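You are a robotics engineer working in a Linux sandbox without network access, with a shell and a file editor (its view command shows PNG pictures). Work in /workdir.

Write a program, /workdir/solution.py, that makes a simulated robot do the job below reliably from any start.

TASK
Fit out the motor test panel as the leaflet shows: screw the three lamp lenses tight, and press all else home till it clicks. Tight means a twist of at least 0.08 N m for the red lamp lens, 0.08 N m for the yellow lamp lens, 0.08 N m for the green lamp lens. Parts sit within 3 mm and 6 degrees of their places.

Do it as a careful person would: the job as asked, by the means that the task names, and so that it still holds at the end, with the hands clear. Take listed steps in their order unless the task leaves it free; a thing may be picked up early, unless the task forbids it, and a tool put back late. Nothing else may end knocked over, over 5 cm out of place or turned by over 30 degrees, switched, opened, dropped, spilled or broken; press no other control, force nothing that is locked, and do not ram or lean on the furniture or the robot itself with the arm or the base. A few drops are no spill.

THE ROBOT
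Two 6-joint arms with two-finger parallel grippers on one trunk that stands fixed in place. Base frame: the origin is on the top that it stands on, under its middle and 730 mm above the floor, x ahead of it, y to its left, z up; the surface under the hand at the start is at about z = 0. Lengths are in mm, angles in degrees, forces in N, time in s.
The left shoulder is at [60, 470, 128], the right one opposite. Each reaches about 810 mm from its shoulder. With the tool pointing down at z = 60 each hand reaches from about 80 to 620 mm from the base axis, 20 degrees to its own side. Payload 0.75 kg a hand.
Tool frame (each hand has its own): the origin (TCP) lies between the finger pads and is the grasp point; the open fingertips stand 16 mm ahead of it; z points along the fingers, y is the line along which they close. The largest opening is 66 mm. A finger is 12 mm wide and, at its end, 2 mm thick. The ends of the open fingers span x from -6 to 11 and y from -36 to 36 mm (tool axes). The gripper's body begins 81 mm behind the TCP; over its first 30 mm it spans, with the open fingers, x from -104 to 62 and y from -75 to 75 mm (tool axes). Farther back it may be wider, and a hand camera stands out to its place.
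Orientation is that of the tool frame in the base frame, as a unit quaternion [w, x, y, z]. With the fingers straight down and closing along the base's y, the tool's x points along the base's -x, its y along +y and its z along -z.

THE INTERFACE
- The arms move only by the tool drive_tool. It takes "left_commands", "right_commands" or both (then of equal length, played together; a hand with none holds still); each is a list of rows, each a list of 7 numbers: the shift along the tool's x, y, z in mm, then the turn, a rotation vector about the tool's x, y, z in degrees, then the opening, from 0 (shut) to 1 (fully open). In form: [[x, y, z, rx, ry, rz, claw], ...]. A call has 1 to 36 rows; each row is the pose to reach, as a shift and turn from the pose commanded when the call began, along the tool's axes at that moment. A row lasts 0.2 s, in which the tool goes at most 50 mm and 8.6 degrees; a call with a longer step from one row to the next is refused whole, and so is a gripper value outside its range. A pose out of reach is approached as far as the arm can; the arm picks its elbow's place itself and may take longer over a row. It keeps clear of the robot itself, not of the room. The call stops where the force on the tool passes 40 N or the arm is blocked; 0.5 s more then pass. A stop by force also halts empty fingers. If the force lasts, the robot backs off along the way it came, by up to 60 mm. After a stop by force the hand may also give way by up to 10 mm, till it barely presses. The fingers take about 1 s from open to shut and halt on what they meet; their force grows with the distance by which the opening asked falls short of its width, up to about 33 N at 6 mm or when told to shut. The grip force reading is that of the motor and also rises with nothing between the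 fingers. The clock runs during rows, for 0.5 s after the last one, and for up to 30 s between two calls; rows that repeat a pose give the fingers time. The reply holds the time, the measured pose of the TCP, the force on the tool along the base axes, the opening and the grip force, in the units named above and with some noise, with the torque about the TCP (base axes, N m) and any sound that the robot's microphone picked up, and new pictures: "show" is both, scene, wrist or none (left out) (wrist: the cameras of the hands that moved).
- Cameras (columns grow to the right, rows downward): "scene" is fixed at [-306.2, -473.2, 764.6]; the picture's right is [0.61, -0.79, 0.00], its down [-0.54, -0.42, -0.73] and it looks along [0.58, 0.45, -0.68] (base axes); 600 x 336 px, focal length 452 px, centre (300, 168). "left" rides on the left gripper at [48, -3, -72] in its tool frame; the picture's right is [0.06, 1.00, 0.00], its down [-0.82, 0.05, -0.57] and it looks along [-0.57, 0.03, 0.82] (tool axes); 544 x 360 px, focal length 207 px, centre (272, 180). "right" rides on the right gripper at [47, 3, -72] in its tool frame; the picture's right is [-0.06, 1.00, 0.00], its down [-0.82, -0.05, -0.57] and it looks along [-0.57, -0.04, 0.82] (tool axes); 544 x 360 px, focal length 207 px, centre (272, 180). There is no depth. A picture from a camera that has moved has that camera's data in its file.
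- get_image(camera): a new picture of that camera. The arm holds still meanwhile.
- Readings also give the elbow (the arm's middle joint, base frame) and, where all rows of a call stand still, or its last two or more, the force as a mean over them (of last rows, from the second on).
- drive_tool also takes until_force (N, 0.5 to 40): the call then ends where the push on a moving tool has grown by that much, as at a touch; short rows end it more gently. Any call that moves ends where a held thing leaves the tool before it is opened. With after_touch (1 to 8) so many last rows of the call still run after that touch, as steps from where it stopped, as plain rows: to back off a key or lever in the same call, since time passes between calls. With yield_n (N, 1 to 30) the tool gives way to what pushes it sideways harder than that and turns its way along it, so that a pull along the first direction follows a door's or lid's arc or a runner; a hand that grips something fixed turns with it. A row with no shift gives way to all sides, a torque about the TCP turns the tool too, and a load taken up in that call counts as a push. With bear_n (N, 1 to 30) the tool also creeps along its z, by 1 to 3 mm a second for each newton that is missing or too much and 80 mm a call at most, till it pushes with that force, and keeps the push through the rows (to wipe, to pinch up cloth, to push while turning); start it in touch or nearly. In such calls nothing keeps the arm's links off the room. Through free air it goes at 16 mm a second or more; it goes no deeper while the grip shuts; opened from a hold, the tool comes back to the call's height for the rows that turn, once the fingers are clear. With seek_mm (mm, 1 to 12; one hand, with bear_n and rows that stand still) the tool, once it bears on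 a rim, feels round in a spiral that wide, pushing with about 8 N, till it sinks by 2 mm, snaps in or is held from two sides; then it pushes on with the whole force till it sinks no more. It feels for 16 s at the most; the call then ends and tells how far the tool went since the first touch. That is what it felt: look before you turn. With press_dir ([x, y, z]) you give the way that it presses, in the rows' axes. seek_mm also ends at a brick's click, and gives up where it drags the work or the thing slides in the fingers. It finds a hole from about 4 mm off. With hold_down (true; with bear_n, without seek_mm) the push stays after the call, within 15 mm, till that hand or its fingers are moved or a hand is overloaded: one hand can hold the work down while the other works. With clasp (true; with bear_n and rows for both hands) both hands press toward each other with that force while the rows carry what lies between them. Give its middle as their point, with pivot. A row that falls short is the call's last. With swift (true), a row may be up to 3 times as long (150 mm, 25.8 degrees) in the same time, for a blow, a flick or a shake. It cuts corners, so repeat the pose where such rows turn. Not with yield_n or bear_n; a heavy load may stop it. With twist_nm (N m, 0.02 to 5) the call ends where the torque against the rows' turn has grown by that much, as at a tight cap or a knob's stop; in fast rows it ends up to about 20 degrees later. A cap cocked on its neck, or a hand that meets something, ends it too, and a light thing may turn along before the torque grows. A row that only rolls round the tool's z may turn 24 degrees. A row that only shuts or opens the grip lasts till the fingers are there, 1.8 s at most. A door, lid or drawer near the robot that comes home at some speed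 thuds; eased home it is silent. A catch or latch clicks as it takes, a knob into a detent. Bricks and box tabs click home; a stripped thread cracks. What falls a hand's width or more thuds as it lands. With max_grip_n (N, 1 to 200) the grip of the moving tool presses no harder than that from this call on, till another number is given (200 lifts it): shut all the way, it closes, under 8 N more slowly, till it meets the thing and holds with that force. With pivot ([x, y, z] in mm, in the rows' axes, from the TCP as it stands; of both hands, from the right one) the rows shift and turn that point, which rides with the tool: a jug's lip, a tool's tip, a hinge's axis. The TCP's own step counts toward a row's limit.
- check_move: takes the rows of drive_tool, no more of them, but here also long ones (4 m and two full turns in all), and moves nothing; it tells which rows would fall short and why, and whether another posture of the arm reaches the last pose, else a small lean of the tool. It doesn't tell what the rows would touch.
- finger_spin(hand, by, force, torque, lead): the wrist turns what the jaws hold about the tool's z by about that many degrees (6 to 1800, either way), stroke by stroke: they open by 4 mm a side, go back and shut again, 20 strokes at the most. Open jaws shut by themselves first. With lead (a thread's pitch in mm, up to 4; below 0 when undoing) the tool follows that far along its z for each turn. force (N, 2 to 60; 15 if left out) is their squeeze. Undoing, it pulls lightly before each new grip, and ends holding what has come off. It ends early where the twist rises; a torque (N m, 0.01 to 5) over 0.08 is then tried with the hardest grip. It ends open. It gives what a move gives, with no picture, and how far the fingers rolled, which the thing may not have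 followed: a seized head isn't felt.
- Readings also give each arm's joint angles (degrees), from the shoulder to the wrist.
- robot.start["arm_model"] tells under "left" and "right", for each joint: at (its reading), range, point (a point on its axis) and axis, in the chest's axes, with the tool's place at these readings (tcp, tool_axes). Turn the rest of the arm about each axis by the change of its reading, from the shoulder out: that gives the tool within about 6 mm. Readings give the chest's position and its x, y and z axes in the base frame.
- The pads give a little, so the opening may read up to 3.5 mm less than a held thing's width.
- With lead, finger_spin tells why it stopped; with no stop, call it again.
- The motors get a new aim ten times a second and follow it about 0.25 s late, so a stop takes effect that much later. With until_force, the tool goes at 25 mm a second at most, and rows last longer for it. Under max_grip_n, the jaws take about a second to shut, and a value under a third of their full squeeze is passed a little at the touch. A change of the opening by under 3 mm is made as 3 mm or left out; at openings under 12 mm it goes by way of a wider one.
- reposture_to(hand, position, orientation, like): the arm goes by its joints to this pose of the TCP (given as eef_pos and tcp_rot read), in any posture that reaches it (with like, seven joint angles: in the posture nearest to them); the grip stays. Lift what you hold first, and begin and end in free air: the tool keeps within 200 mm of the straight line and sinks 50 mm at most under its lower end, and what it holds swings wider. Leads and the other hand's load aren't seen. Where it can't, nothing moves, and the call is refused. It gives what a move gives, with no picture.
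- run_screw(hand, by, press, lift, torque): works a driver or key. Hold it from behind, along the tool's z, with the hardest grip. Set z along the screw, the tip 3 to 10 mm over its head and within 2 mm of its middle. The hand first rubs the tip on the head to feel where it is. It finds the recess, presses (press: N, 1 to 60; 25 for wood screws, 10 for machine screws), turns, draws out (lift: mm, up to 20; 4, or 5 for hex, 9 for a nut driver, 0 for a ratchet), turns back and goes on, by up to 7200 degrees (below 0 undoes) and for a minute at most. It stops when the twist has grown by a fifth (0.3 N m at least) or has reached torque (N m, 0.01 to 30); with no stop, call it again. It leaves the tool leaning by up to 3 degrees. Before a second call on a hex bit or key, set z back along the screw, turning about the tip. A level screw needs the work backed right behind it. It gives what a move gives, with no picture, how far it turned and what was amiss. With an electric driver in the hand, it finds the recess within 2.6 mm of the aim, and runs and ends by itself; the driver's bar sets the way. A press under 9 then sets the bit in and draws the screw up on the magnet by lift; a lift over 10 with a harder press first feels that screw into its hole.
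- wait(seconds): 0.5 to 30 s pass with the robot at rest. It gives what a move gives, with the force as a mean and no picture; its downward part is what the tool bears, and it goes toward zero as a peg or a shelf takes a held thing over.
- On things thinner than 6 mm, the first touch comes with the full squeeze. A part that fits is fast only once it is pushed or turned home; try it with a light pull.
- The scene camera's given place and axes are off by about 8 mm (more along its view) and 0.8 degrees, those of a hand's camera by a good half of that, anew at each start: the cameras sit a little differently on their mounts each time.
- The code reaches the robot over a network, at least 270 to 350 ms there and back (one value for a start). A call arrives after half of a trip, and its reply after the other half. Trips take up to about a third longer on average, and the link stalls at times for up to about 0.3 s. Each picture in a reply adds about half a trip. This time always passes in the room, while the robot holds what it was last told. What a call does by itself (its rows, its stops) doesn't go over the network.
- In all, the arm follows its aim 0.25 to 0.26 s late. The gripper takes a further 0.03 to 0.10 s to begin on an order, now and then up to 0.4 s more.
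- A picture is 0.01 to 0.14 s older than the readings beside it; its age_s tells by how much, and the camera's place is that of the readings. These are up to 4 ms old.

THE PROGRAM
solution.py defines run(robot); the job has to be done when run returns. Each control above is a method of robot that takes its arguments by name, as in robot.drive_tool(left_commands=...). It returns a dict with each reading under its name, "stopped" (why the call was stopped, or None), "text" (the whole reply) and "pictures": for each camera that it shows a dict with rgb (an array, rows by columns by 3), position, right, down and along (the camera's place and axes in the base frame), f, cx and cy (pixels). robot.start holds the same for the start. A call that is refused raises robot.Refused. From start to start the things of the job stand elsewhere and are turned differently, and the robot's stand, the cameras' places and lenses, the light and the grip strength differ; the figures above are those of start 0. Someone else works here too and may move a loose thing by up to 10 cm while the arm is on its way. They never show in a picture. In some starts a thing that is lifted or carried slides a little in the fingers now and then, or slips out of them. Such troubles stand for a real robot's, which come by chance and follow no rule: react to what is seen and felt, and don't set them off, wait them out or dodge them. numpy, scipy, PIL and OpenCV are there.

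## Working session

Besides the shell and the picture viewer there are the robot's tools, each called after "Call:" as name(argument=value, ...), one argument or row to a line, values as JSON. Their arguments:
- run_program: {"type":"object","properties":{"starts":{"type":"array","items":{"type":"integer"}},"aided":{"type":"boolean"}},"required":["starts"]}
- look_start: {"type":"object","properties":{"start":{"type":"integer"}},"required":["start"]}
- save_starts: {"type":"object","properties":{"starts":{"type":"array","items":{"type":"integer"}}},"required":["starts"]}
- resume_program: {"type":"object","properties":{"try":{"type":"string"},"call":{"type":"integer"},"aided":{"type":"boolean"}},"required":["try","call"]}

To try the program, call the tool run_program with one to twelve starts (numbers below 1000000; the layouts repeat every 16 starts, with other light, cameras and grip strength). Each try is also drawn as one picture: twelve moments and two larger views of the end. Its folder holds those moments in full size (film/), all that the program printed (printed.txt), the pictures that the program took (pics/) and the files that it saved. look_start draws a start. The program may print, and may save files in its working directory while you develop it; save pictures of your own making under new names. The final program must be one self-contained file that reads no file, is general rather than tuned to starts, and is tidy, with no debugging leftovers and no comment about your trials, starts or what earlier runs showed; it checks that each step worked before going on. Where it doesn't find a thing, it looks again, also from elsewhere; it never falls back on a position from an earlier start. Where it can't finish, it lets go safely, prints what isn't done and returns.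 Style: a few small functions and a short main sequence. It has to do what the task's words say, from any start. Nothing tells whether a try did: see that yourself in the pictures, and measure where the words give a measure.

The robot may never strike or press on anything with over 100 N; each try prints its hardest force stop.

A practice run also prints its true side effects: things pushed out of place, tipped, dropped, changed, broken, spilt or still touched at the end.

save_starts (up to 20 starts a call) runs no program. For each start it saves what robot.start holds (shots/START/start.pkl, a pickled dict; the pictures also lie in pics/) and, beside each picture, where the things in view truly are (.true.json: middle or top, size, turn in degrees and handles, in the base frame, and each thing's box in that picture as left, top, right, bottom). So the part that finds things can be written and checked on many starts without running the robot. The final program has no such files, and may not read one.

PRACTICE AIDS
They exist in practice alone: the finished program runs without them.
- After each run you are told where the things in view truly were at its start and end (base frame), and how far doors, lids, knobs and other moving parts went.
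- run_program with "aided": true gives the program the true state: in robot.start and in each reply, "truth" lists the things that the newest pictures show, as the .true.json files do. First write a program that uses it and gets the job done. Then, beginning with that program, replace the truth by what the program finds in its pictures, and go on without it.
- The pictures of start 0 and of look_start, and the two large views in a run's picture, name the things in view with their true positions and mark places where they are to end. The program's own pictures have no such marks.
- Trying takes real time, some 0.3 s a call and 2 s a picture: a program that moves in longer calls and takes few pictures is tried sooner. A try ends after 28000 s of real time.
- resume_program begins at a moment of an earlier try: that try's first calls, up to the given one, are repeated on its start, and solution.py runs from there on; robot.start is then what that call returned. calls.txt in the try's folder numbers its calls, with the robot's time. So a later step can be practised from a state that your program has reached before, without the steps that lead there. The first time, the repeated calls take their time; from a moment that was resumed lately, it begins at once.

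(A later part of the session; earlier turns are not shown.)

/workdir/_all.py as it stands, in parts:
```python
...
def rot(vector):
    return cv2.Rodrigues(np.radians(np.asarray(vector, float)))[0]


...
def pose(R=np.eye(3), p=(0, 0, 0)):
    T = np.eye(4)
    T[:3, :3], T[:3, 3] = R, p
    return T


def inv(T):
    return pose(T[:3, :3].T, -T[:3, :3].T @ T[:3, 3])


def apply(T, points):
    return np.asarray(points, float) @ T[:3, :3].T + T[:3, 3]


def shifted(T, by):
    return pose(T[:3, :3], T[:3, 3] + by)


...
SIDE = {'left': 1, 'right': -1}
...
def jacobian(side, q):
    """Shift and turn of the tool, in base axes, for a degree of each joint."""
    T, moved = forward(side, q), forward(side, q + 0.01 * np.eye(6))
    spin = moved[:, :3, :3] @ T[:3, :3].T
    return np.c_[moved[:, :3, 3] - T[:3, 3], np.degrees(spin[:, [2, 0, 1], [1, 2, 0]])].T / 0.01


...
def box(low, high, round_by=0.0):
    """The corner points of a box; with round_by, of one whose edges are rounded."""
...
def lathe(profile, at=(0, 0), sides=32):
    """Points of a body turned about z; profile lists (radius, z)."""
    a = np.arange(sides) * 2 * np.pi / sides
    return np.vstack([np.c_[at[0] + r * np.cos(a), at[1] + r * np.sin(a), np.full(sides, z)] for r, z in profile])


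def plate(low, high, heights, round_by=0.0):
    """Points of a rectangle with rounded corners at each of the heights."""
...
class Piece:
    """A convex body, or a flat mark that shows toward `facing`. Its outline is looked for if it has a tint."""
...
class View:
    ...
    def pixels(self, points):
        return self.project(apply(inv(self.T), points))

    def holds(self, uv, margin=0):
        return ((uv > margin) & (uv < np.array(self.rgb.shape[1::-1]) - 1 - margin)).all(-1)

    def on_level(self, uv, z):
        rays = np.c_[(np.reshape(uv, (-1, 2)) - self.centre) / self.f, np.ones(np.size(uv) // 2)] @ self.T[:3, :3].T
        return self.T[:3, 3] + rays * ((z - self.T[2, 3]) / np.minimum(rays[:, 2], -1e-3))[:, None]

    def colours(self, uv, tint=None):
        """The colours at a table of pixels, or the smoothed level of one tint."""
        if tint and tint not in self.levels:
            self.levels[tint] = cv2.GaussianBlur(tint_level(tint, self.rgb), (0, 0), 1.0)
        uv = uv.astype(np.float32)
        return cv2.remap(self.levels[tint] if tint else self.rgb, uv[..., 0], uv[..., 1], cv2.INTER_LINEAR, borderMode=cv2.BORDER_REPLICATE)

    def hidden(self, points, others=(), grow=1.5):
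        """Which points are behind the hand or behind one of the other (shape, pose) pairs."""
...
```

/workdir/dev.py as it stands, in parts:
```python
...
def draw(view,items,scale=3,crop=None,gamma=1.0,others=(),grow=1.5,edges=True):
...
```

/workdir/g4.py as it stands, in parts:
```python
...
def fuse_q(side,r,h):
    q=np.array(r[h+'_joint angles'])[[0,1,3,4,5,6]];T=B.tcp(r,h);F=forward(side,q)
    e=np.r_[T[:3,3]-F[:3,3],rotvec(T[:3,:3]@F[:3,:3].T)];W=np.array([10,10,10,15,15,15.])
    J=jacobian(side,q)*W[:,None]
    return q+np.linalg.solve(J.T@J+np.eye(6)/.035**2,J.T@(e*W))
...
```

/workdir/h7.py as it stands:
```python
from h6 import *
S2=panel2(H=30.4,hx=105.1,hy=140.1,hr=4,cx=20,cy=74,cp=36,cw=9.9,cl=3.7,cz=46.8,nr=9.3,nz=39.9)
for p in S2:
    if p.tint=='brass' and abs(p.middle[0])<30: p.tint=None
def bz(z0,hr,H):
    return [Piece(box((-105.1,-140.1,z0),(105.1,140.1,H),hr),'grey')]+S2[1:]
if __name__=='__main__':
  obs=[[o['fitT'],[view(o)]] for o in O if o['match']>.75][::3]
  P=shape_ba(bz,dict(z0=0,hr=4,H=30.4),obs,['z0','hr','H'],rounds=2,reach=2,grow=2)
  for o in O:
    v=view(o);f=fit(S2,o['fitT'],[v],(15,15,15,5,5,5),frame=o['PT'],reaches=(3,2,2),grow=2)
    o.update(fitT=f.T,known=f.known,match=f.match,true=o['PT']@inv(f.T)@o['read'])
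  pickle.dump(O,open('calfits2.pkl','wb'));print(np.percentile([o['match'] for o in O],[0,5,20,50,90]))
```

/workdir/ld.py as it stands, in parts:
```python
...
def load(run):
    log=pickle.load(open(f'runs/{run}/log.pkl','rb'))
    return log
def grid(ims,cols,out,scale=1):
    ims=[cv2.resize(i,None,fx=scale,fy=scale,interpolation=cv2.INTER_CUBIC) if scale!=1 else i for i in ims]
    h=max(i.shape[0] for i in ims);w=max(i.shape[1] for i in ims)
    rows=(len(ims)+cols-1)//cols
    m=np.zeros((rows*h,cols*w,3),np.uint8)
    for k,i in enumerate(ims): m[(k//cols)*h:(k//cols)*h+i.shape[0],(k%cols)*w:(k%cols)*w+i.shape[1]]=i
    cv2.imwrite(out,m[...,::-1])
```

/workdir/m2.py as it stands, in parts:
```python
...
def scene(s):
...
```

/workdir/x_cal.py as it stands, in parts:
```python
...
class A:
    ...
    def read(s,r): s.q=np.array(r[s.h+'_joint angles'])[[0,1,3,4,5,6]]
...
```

View /workdir/v/a.png

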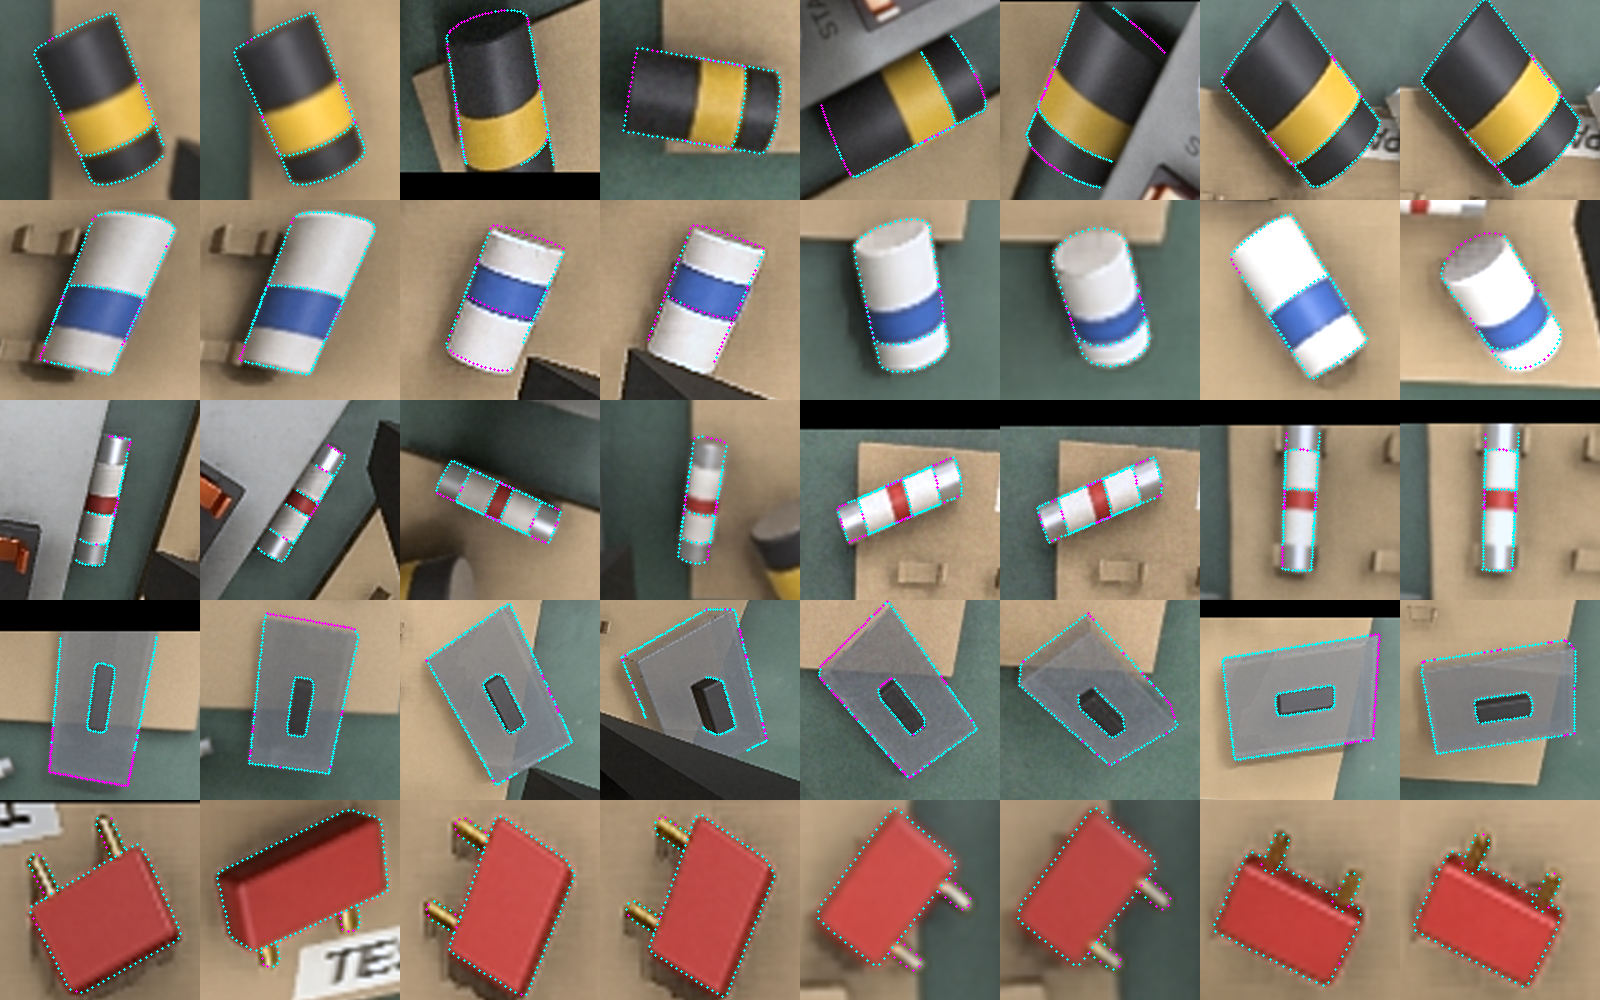

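View /workdir/v/b.png

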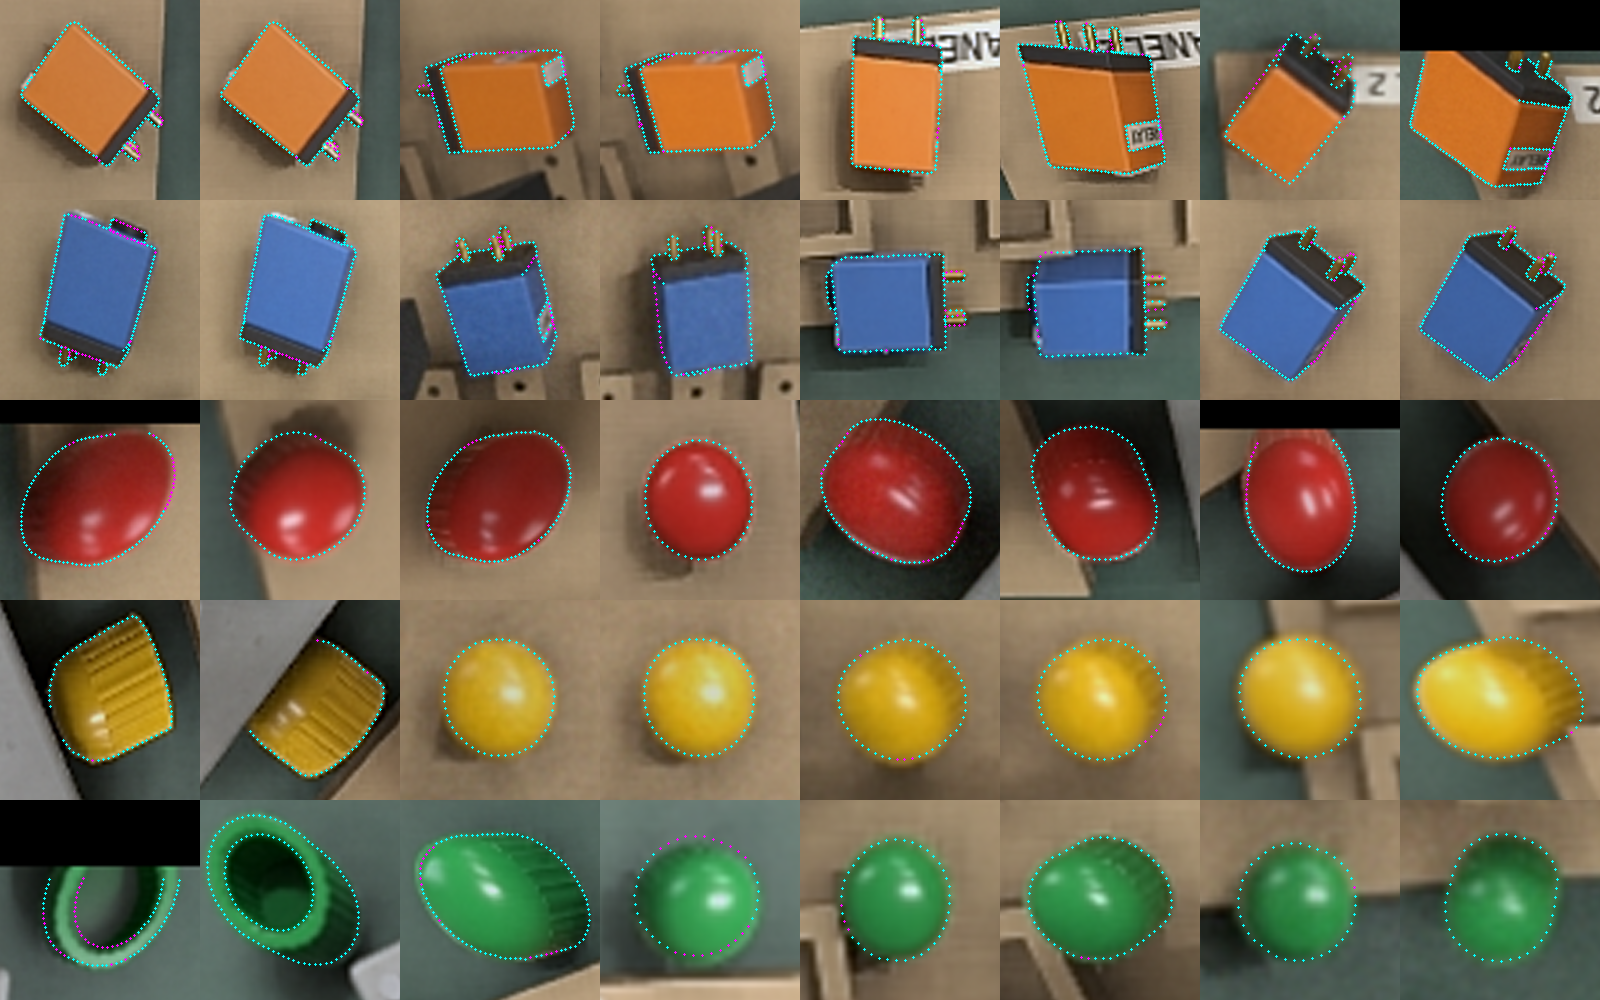

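```bash
cd /workdir; rm cache/obs_*; cat > t1.py <<'E'
from m2 import *
ims=[]
for s in (2,3):
    V,PT,truth=scene(s)
    for t in truth:
        if 'board' in t['name'] or 'leaflet' in t['name']: print({k:t[k] for k in ('name','centre','size','yaw','tilt','foot_top_z')})
        if 'board' not in t['name']: continue
        T=pose(rot((t['yaw']+90)*Z),[*t['centre'][:2],0]);g=np.arange(-130,130,1/3.);z=t['size'][2]
        P=apply(T,np.stack([*np.meshgrid(-g,-g,indexing='ij'),np.full((780,780),z)],-1));best=np.zeros((780,780));im=np.zeros((780,780,3))
        for v in V:
            uv,d=v.pixels(P.reshape(-1,3));sub=P[::10,::10].reshape(-1,3)
            hid=cv2.resize(v.hidden(sub,grow=3).reshape(78,78).astype(np.float32),(780,780))>.01
            r=v.T[:3,3]-P;w=(r[...,2]/np.linalg.norm(r,axis=-1))**3/np.linalg.norm(r,axis=-1)*(v.holds(uv,2)&(d>10)).reshape(780,780)*~hid
            m=w>best;im[m]=v.colours(uv.reshape(780,780,2))[m];best[m]=w[m]
        im=im.clip(0,255).astype(np.uint8)
        for k in range(-120,121,20):
            p=390-3*k;cv2.line(im,(p,0),(p,8),(255,0,255));cv2.line(im,(0,p),(8,p),(255,0,255));cv2.putText(im,str(k),(p-10,20),0,.35,(255,255,255));cv2.putText(im,str(k),(10,p+3),0,.35,(255,255,255))
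        ims.append(im)
grid(ims,2,'v/a.png')
E
python3 t1.py
```

```text
{'name': 'test panel leaflet', 'centre': [565.0, 80.0, 133.0], 'size': [420.0, 193.0, 265.0], 'yaw': -86.0, 'tilt': 0, 'foot_top_z': [0.0, 265.0]}
{'name': 'fuse board', 'centre': [318.0, 350.0, 12.0], 'size': [230.0, 220.0, 23.0], 'yaw': -88.0, 'tilt': 0, 'foot_top_z': [0.0, 23.0]}
{'name': 'relay board', 'centre': [285.0, -245.0, 10.0], 'size': [230.0, 220.0, 20.0], 'yaw': -90.0, 'tilt': 0, 'foot_top_z': [0.0, 20.0]}
{'name': 'relay board', 'centre': [341.0, -309.0, 10.0], 'size': [230.0, 220.0, 20.0], 'yaw': -84.0, 'tilt': 0, 'foot_top_z': [0.0, 20.0]}
{'name': 'fuse board', 'centre': [358.0, 304.0, 12.0], 'size': [230.0, 220.0, 23.0], 'yaw': -89.0, 'tilt': 0, 'foot_top_z': [0.0, 23.0]}
{'name': 'test panel leaflet', 'centre': [622.0, 66.0, 133.0], 'size': [420.0, 193.0, 265.0], 'yaw': -90.0, 'tilt': 0, 'foot_top_z': [0.0, 265.0]}
```

View /workdir/v/a.png

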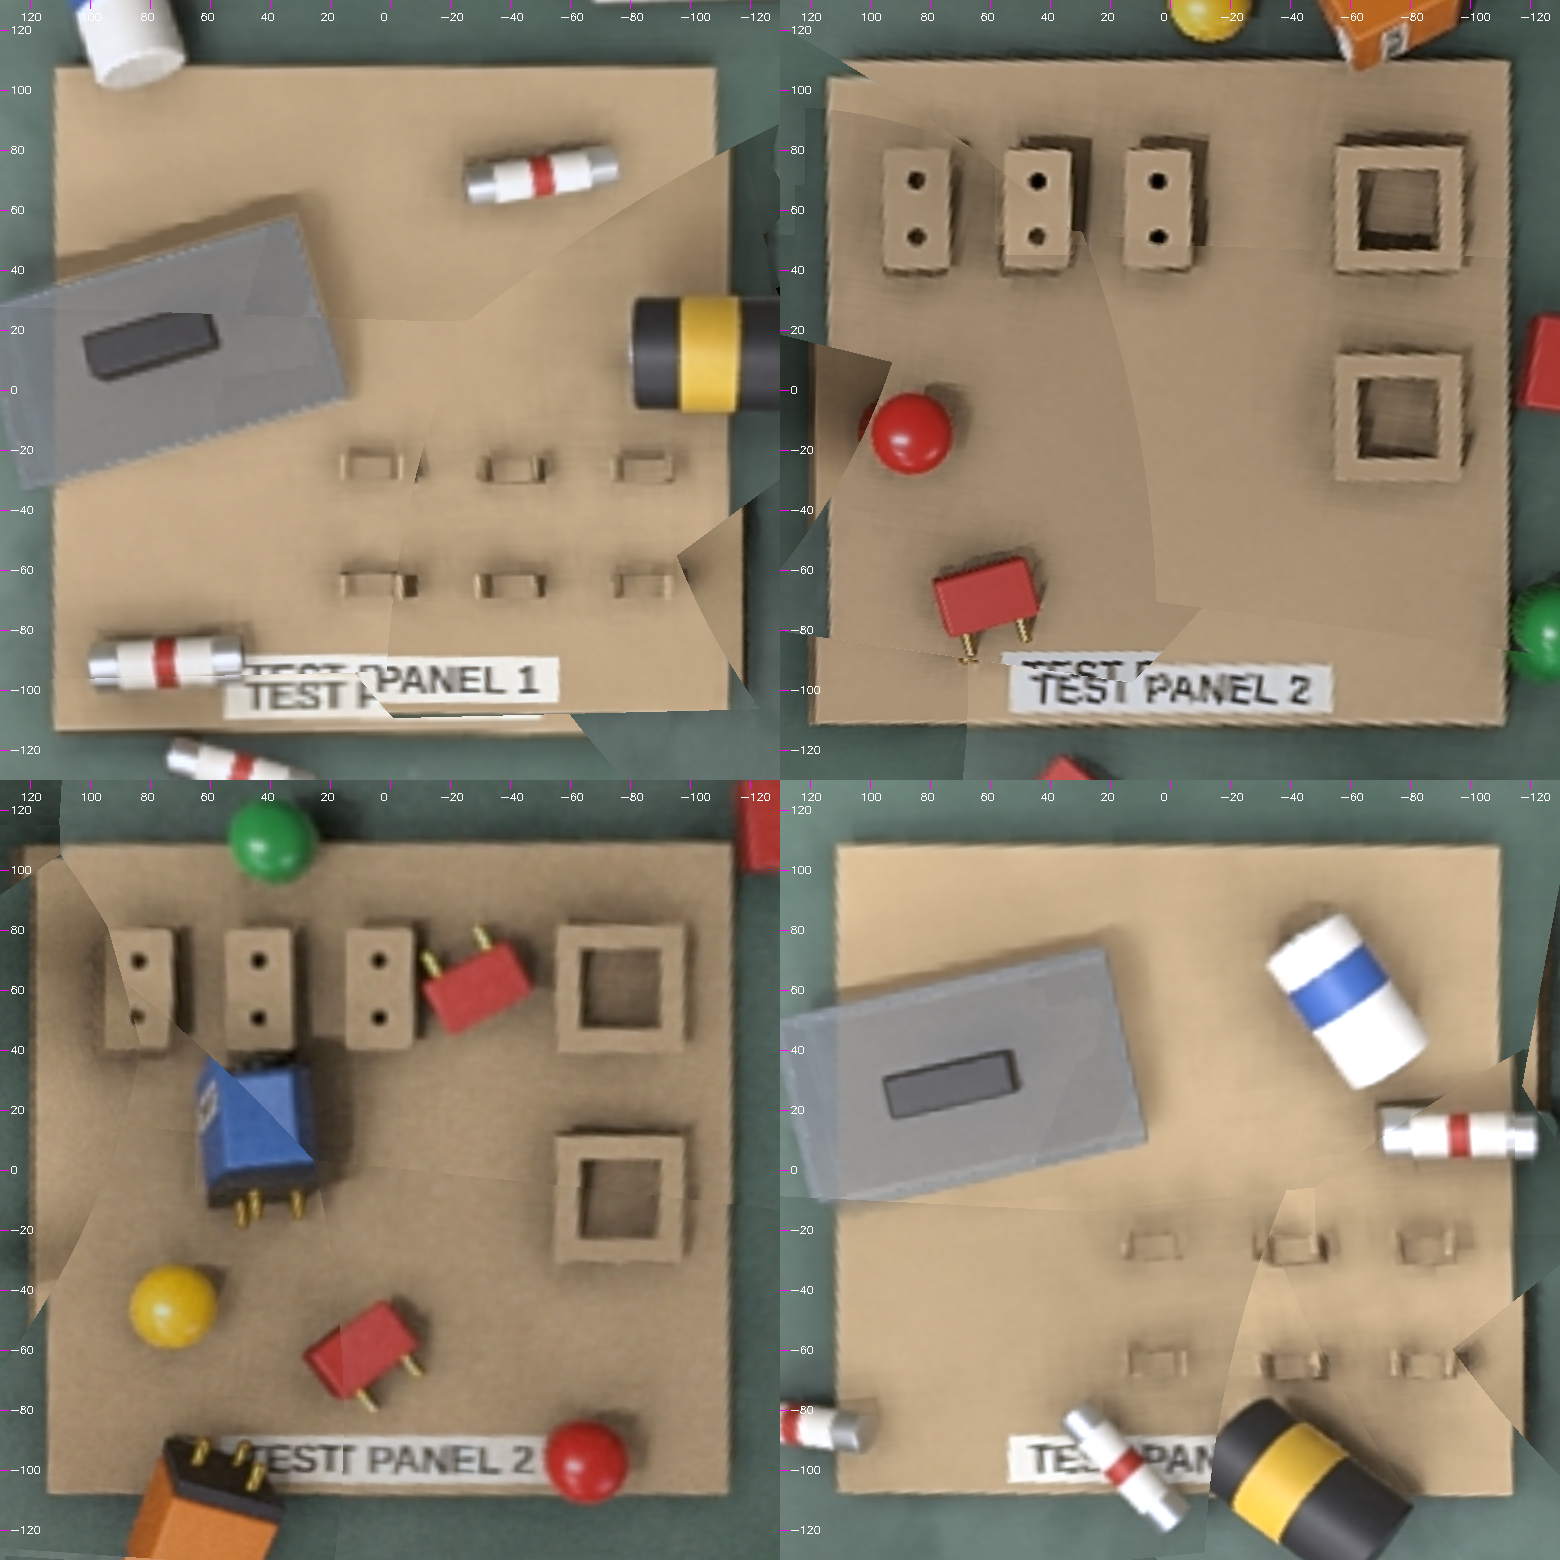

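```bash
cd /workdir; cat > src/d_parts.py <<'E'
def block(middle, half, heights, round_by=0.1):
    return plate(np.subtract(middle, half), np.add(middle, half), heights, round_by)


def pins(places):
    return [Piece(lathe([(2, 0), (2, -8), (1, -9)], at, 8), 'brass') for at in places]


def holes(places, z):
    return [Piece(lathe([(2.15, z)], at, 12), 'dark', Z) for at in places]


# The panel, seen from the robot: x away from it, y to the left, z up from the table.
PANEL_TOP, SOCKET_TOP = 33.1, 43.4
LINK_PLACES = [(0, -35), (0, -70), (0, -105)]
RELAY_PLACES = [(72, -35), (72, -100)]
FUSE_PLACES = [(0, 38), (0, 74), (0, 110)]
LAMP_PLACES = [(-72, 75), (-72, 0), (-72, -75)]
RING_PLACES = [(72, 105), (72, 45)]
LINK_PINS, RELAY_PINS = np.array([(-9.5, 0), (9.5, 0)]), np.array([(9, 0), (-7, 9), (-7, -9)])


def panel_shape():
    shape = [Piece(box((-105.1, -140.1, 2.8), (105.1, 140.1, PANEL_TOP), 3.6), 'grey'),
             Piece(block(FUSE_PLACES[1], (28.9, 50.9), [PANEL_TOP, 38.6], 1), 'dark')]
    for at in LINK_PLACES:
        shape += [Piece(block(at, (20, 11), [PANEL_TOP, SOCKET_TOP - 0.1], 2)),
                  Piece(block(at, (20, 11), [SOCKET_TOP - 0.1], 2), 'light', Z), *holes(LINK_PINS + at, SOCKET_TOP)]
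    for at in RELAY_PLACES:
        shape += [Piece(block(at, (19.9, 19.9), [PANEL_TOP, SOCKET_TOP], 2), 'dark'), *holes(RELAY_PINS + at, SOCKET_TOP + 0.1)]
    for _, y in FUSE_PLACES:
        shape += [Piece(block((x, y), (3.7, 9.9), [38.6, 49.6])) for x in (-20, 20)]
    for at in LAMP_PLACES:
        shape += [Piece(lathe([(15, 36.9)], at), 'light', Z), Piece(lathe([(15, PANEL_TOP), (15, 36.8)], at, 16)),
                  Piece(lathe([(9.3, 36.9), (9.3, 42.7)], at, 16), 'brass'), Piece(lathe([(4, 42.7), (4, 51)], at, 8))]
    for at, r in zip(RING_PLACES, (21.35, 18.3)):
        shape += [Piece(lathe([(r, 41.8)], at), 'light', Z), Piece(lathe([(r, PANEL_TOP), (r, 41.7)], at, 16))]
    return shape


BOARD_TOP, NEST_TOP = 9.0, 20.0
NESTS, LINK_HOLDERS = [(60, -75), (-10, -75)], [(60, 85), (60, 45), (60, 5)]


def board_shape(fittings):
    return [Piece(block((0, 0), (110, 115), [0, BOARD_TOP]), 'tan'), Piece(block((-98, 0), (9, 55), [BOARD_TOP + 0.1]), 'grey', Z), *fittings]


def finger_shape(gap):
    """Both fingers in the tool's axes: the blade, whose outline is known well, and the bulge behind it."""
    blade = [(-1.4, -0.1, 16), (8.5, -0.1, 16), (-1.4, 1.75, 16), (8.5, 1.75, 16), (18.5, 23.9, -34), (18.5, 5.3, -34),
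             (-32.85, 8.8, -70), (-32.85, 28.8, -70), (18.5, 23.9, -70)]
    bulge = [(x, y, z) for x, z, near, far in [(-20, -32, 12, 24), (18, -32, 12, 24), (27, -40, 13, 33), (28, -60, 13, 36),
                                               (20, -85, 8, 36), (-20, -85, 8, 36)] for y in (near, far)]
    return [Piece((np.array(points) + gap / 2 * Y) * (1, side, 1), tint) for side in (1, -1) for points, tint in ((blade, 'dark'), (bulge, None))]


PANEL = panel_shape()
FUSE_BOARD = board_shape([Piece(block((x, y), (4.5, 11), [BOARD_TOP, 23])) for x in (-25, -65) for y in (5, -40, -85)])
RELAY_BOARD = board_shape([Piece(block(at, (21, 21), [BOARD_TOP, NEST_TOP])) for at in NESTS]
                          + [Piece(block(at, (20, 11), [BOARD_TOP, NEST_TOP])) for at in LINK_HOLDERS]
                          + holes([pin + at for at in LINK_HOLDERS for pin in LINK_PINS], NEST_TOP + 0.1))
LEAFLET = [Piece([(x, y, z) for x, z in ((-96, 0), (0, 265), (96, 0)) for y in (-210, 210)], 'white')]
TRUNK = [Piece(lathe([(55, 0), (55, 420)]))] + [Piece(lathe([(125, 0), (125, 25), (80, 200)], (60, y))) for y in (-470, 470)]


def capacitor_shape(r, height, band, body_tint, band_tint):
    return [Piece(lathe([(r - 0.5, 0), (r, 0.7), (r, height - 0.7), (r - 0.5, height)]), body_tint),
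            Piece(lathe([(r + 0.1, z) for z in band]), band_tint), Piece(lathe([(r - 1.6, height + 0.2)]), 'light' if body_tint == 'dark' else None, Z)]


def relay_shape(tint, *extras):
    return [Piece(box((-16.9, -16.9, 5), (16.9, 16.9, 44), 1.8), tint), Piece(box((-16.8, -16.8, 0), (16.8, 16.8, 6.1), 0.8), 'dark'),
            Piece(block((-11, 0), (4, 12.7), [44.5]), 'white', Z), Piece(box((-17.1, -14.1, 25.3), (-17, 14.1, 34.7)), 'grey', -X),
            *pins(RELAY_PINS), *extras]


def lens_shape(tint):
    profile = [(13.35, 0), (13.35, 14), (12.95, 17), (11.65, 20), (8.2, 23), (3.5, 24.6), (1, 25)]
    return [Piece(lathe(profile, sides=24), tint), Piece(lathe([(9.6, -0.1)], sides=24), 'dark', -Z)]


FUSE = [Piece(lathe([(6.6, -z), (6.6, z)], sides=16), tint) for z, tint in ((25.3, 'grey'), (16, 'white'), (3.5, 'red'))]
COVER = [Piece(box((-32.2, -54.1, 0), (32.2, 54.1, 28)), 'grey'), Piece(box((-6.5, -20, 27), (6.5, 20, 43.2), 2), 'dark')]
LINK = [Piece(box((-15.7, -6.5, 0), (15.7, 6.5, 19.3), 1.2), 'red'), *pins(LINK_PINS)]
KNOB = Piece(lathe([(7.2, 44), (7.2, 47.9)], (5, 0), 16), 'dark')


E
cat > t1.py <<'E'
from m2 import *
ims=[]
for s in (2,9):
    V,PT,truth=scene(s);items=[(PANEL,shifted(PT,[0,0,-2.8])),(TRUNK,np.eye(4))]
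    for p in TRUNK: p.tint='dark'
    for t in truth:
        sh={'fuse board':FUSE_BOARD,'relay board':RELAY_BOARD,'test panel leaflet':LEAFLET}.get(t['name'])
        if sh: items.append((sh,pose(rot((t['yaw']+90)*Z),[*t['centre'][:2],0])))
    W=[v for v in V if v.tag in('survey',)]
    for v in [W[0],W[2],W[3],W[5]][:4 if s==2 else 2]:
        v.hand=[(finger_shape(66),v.hand[0][1])];ims.append(draw(v,items+v.hand,2,grow=-1)[:,:])
grid(ims,2,'v/a.png',.75)
E
python3 t1.py
```

```text
(no output)
```

View /workdir/v/a.png

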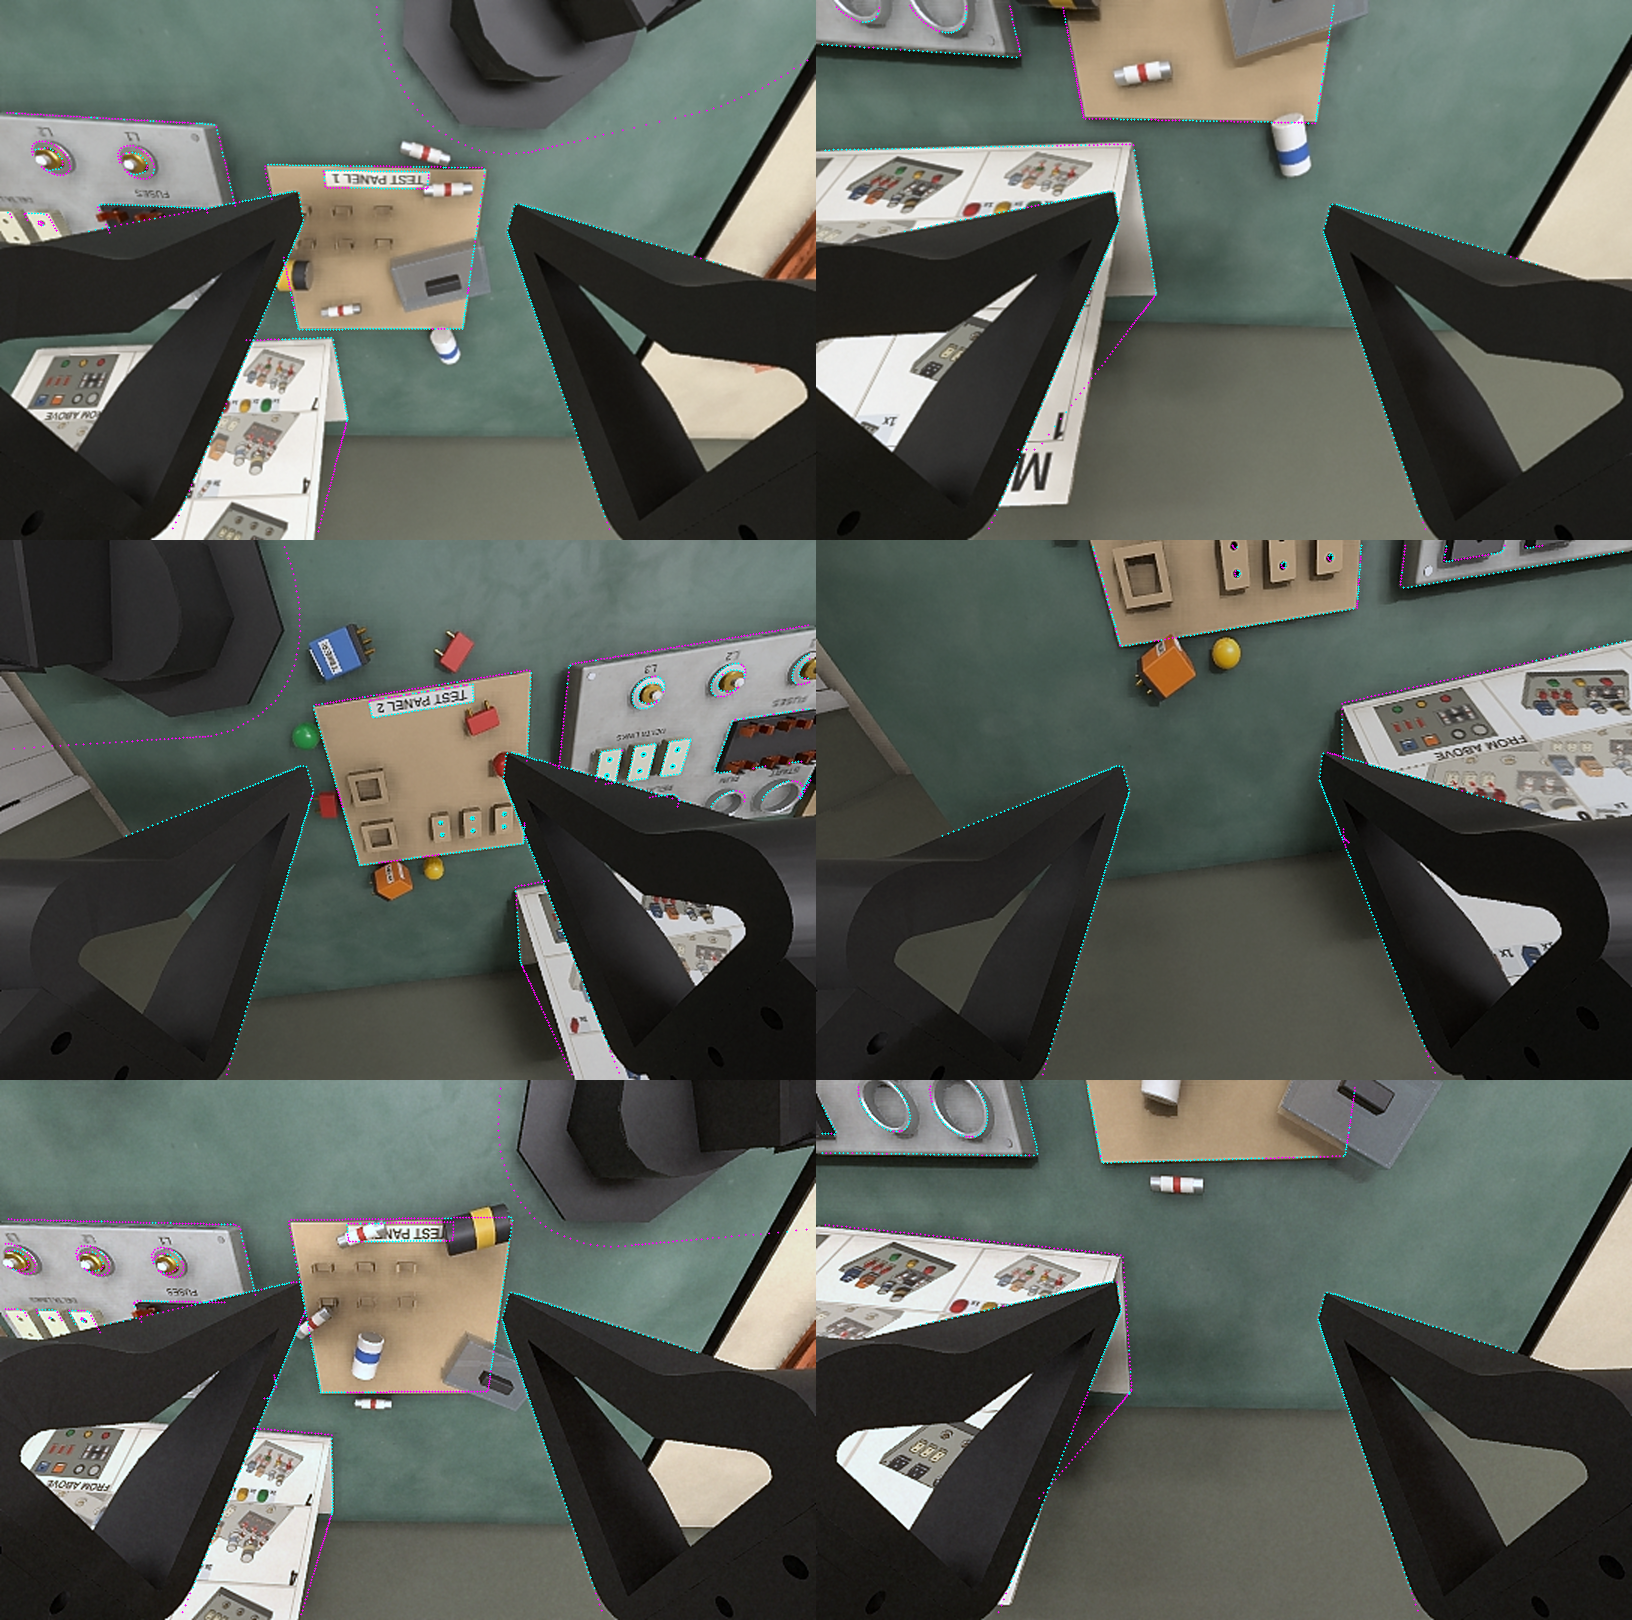

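```bash
cd /workdir; cat > t1.py <<'E'
from m2 import *
V,PT,truth=scene(2);W=[v for v in V if v.tag=='survey'];t=[t for t in truth if 'leaflet' in t['name']][0];T=pose(rot((t['yaw']+90)*Z),[*t['centre'][:2],0])
v=W[2];uv=np.array([(1068-816)/1.5,503/1.5]);C=inv(T)@v.T;ray=C[:3,:3]@np.r_[(uv-v.centre)/v.f,1]
print(C[:3,3]+ray*(210-C[1,3])/ray[1])
v=W[0]
for p in [(402,52),(458,124),(560,128),(632,65)]: q=v.on_level(np.array(p)/1.5,15)[0];print(q,np.hypot(q[0]-60,q[1]-470))
V,PT,truth=scene(9);W=[v for v in V if v.tag=='survey'];t=[t for t in truth if 'leaflet' in t['name']][0];T=pose(rot((t['yaw']+90)*Z),[*t['centre'][:2],0])
v=W[2];uv=np.array([(1006-816)/1.5,(1604-1080)/1.5]);C=inv(T)@v.T;ray=C[:3,:3]@np.r_[(uv-v.centre)/v.f,1]
print(C[:3,3]+ray*(210-C[1,3])/ray[1])
E
python3 t1.py; python3 - <<'E'
import pickle
d=pickle.load(open('/workdir/shots/0/start.pkl','rb'))
for j in d['arm_model']['left']['joints'] if 'joints' in d['arm_model']['left'] else d['arm_model']['left'].items(): print(j)
E
```

```text
[ 54.04 210.   264.59]
[107.93 369.1   15.  ] 111.70834674339115
[161.96 425.8   15.  ] 111.13173566496886
[160.25 526.61  15.  ] 115.12810216895612
[105.73 576.16  15.  ] 115.58783128052787
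[ 46.03 210.   271.22]
('at', [51.94, 17.43, 0.0, 67.43, 0.01, 95.91, 51.87])
('range', [[-175.0, 175.0], [-104.0, 70.0], [0.0, 0.0], [2.0, 178.0], [-175.0, 175.0], [-105.0, 126.0], [-175.0, 175.0]])
('point', [[60.0, 470.0, -48.0], [60.0, 470.0, 0.0], [60.0, 470.0, 0.0], [150.4, 354.5, 268.4], [273.2, 197.7, 286.4], [334.6, 119.3, 295.4], [333.7, 120.4, 190.6]])
('axis', [[0.0, 0.0, -1.0], [0.7874, 0.6165, 0.0], [0.0, 0.0, 0.0], [0.7874, 0.6165, 0.0], [-0.614, 0.7842, -0.0897], [0.7874, 0.6165, -0.0001], [0.0083, -0.0104, 0.9999]])
('slides', [False, False, False, False, False, False, False])
('tcp', [333.0, 121.3, 95.6])
('tool_axes', [[-1.0, 0.0003, 0.0075], [0.0004, 0.9999, 0.0104], [-0.0075, 0.0104, -0.9999]])
```

```bash
cd /workdir; sed -i 's/((-96, 0), (0, 265), (96, 0))/((-96, 0), (50, 265), (96, 0))/; s/\[(125, 0), (125, 25), (80, 200)\]/[(115, 0), (115, 20)], (60, y))) for y in (-470, 470)]  #/' src/d_parts.py
python3 - <<'E'
s=open('/workdir/src/d_parts.py').read()
a=s.index('TRUNK =');b=s.index('\n',a)
s=s[:a]+"""TRUNK = [Piece(lathe([(r, 0), (r, top)], at)) for at, r, top in
         [((0, 0), 60, 400), *[((60, y), r, top) for y in (-470, 470) for r, top in ((116, 20), (80, 200))]]]"""+s[b:]
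open('/workdir/src/d_parts.py','w').write(s)
E
cat > t1.py <<'E'
from g4 import *
R=[]
for s in [16]+list(range(1,12)):
    for r in load('005_start%d'%s):
        h=r['h'];q=fuse_q(SIDE[h],r,h);J=jacobian(SIDE[h],q)
        W=np.r_[r[h+'_contact_force'],r[h+'_torque']]
        tau=(J[:3]/1000*180/np.pi).T@W[:3]+J[3:].T@W[3:]
        R.append((*q,*r['qr'],*tau,*r['qc'],*(r['qd']-r['q0']),*W))
R=np.array(R);q=R[:,:6];e=q-R[:,6:12];tau=R[:,12:18];dq=R[:,24:30]
sn=lambda a:np.sin(np.radians(a));cs=lambda a:np.cos(np.radians(a))
p=q[:,1]+q[:,2];rad=sn(p)*cs(q[:,4])+cs(p)*sn(q[:,4])*cs(q[:,3])
G=[[],[(305.85*sn(q[:,1]+11.2)+300*sn(p)+100*rad)/500],[sn(p),rad],[sn(p)*sn(q[:,3])*sn(q[:,4])],[sn(p)*cs(q[:,3])*cs(q[:,4])+cs(p)*sn(q[:,4])],[]]
print('force',R[:,30:].mean(0),R[:,30:].std(0))
for j in range(6):
    A=np.array([e[:,j],np.ones(len(q)),np.sign(dq[:,j])]+G[j]).T;x=np.linalg.lstsq(A,tau[:,j],rcond=None)[0];print(j,np.round(x,3),'res',(tau[:,j]-A@x).std().round(3),'tau sd',tau[:,j].std().round(3),'e sd',e[:,j].std().round(2))
L=load('004_start0');print(L[3].keys() if isinstance(L[3],dict) else type(L[3]));print(load('005_start1')[5]['text'][:1500])
E
python3 t1.py
```

```text
force [ 0.24  0.15 -0.95 -0.    0.   -0.  ] [4.12 6.97 3.48 0.19 0.15 0.06]
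0 [0.36 0.01 0.06] res 0.359 tau sd 0.372 e sd 0.15
1 [-0.62 -0.46 -0.52  1.75] res 1.189 tau sd 1.258 e sd 0.49
2 [ 0.95  3.58  0.13 -3.84 -0.49] res 2.157 tau sd 2.21 e sd 0.45
3 [ 0.07  0.01  0.01 -0.28] res 0.163 tau sd 0.171 e sd 0.15
4 [ 0.49 -0.11  0.16  0.15] res 1.419 tau sd 1.439 e sd 0.28
5 [ 0.02 -0.    0.01] res 0.03 tau sd 0.032 e sd 0.23
dict_keys(['stopped', 'text', 'clock', 'left_eef_pos', 'left_tcp_rot', 'left_contact_force', 'left_torque', 'left_finger_gap', 'left_finger_force', 'left_joint angles', 'left_elbow', 'right_eef_pos', 'right_tcp_rot', 'right_contact_force', 'right_torque', 'right_finger_gap', 'right_finger_force', 'right_joint angles', 'right_elbow', "left joints allow a turn about the tool's z of", 'chest position', 'chest axes', 'truth', 'pictures', 'tag', 'h', 'cmd', 'kind', 'real'])
clock: 17.6
left_eef_pos: [299.0, 200.1, 199.9]
left_tcp_rot: [-0.044, 0.002, 0.999, 0.001]
left_contact_force: [1.4, -1.7, 0.0]
left_torque: [0.26, 0.13, -0.03]
left_finger_gap: 65.9
left_finger_force: 0.0
left_joint angles: [46.5, 2.7, 0.0, 92.2, 3.6, 88.7, 46.1]
left_elbow: [111.0, 416.1, 425.0]
right_eef_pos: [250.0, -397.5, 270.1]
right_tcp_rot: [0.002, -0.003, 1.0, 0.0]
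right_contact_force: [1.7, -0.6, 0.2]
right_torque: [0.01, 0.09, 0.03]
right_finger_gap: 65.9
right_finger_force: 0.0
right_joint angles: [20.9, -28.9, 0.0, 109.2, 0.0, 99.5, 20.5]
right_elbow: [-27.1, -503.0, 418.8]
left joints allow a turn about the tool's z of: [220.0, -120.0]
chest position: [-0.0, -0.1, 128.0]
chest axes: [[1.0, 0.0, 0.0], [0.0, 1.0, 0.0], [0.0, 0.0, 1.0]]
```

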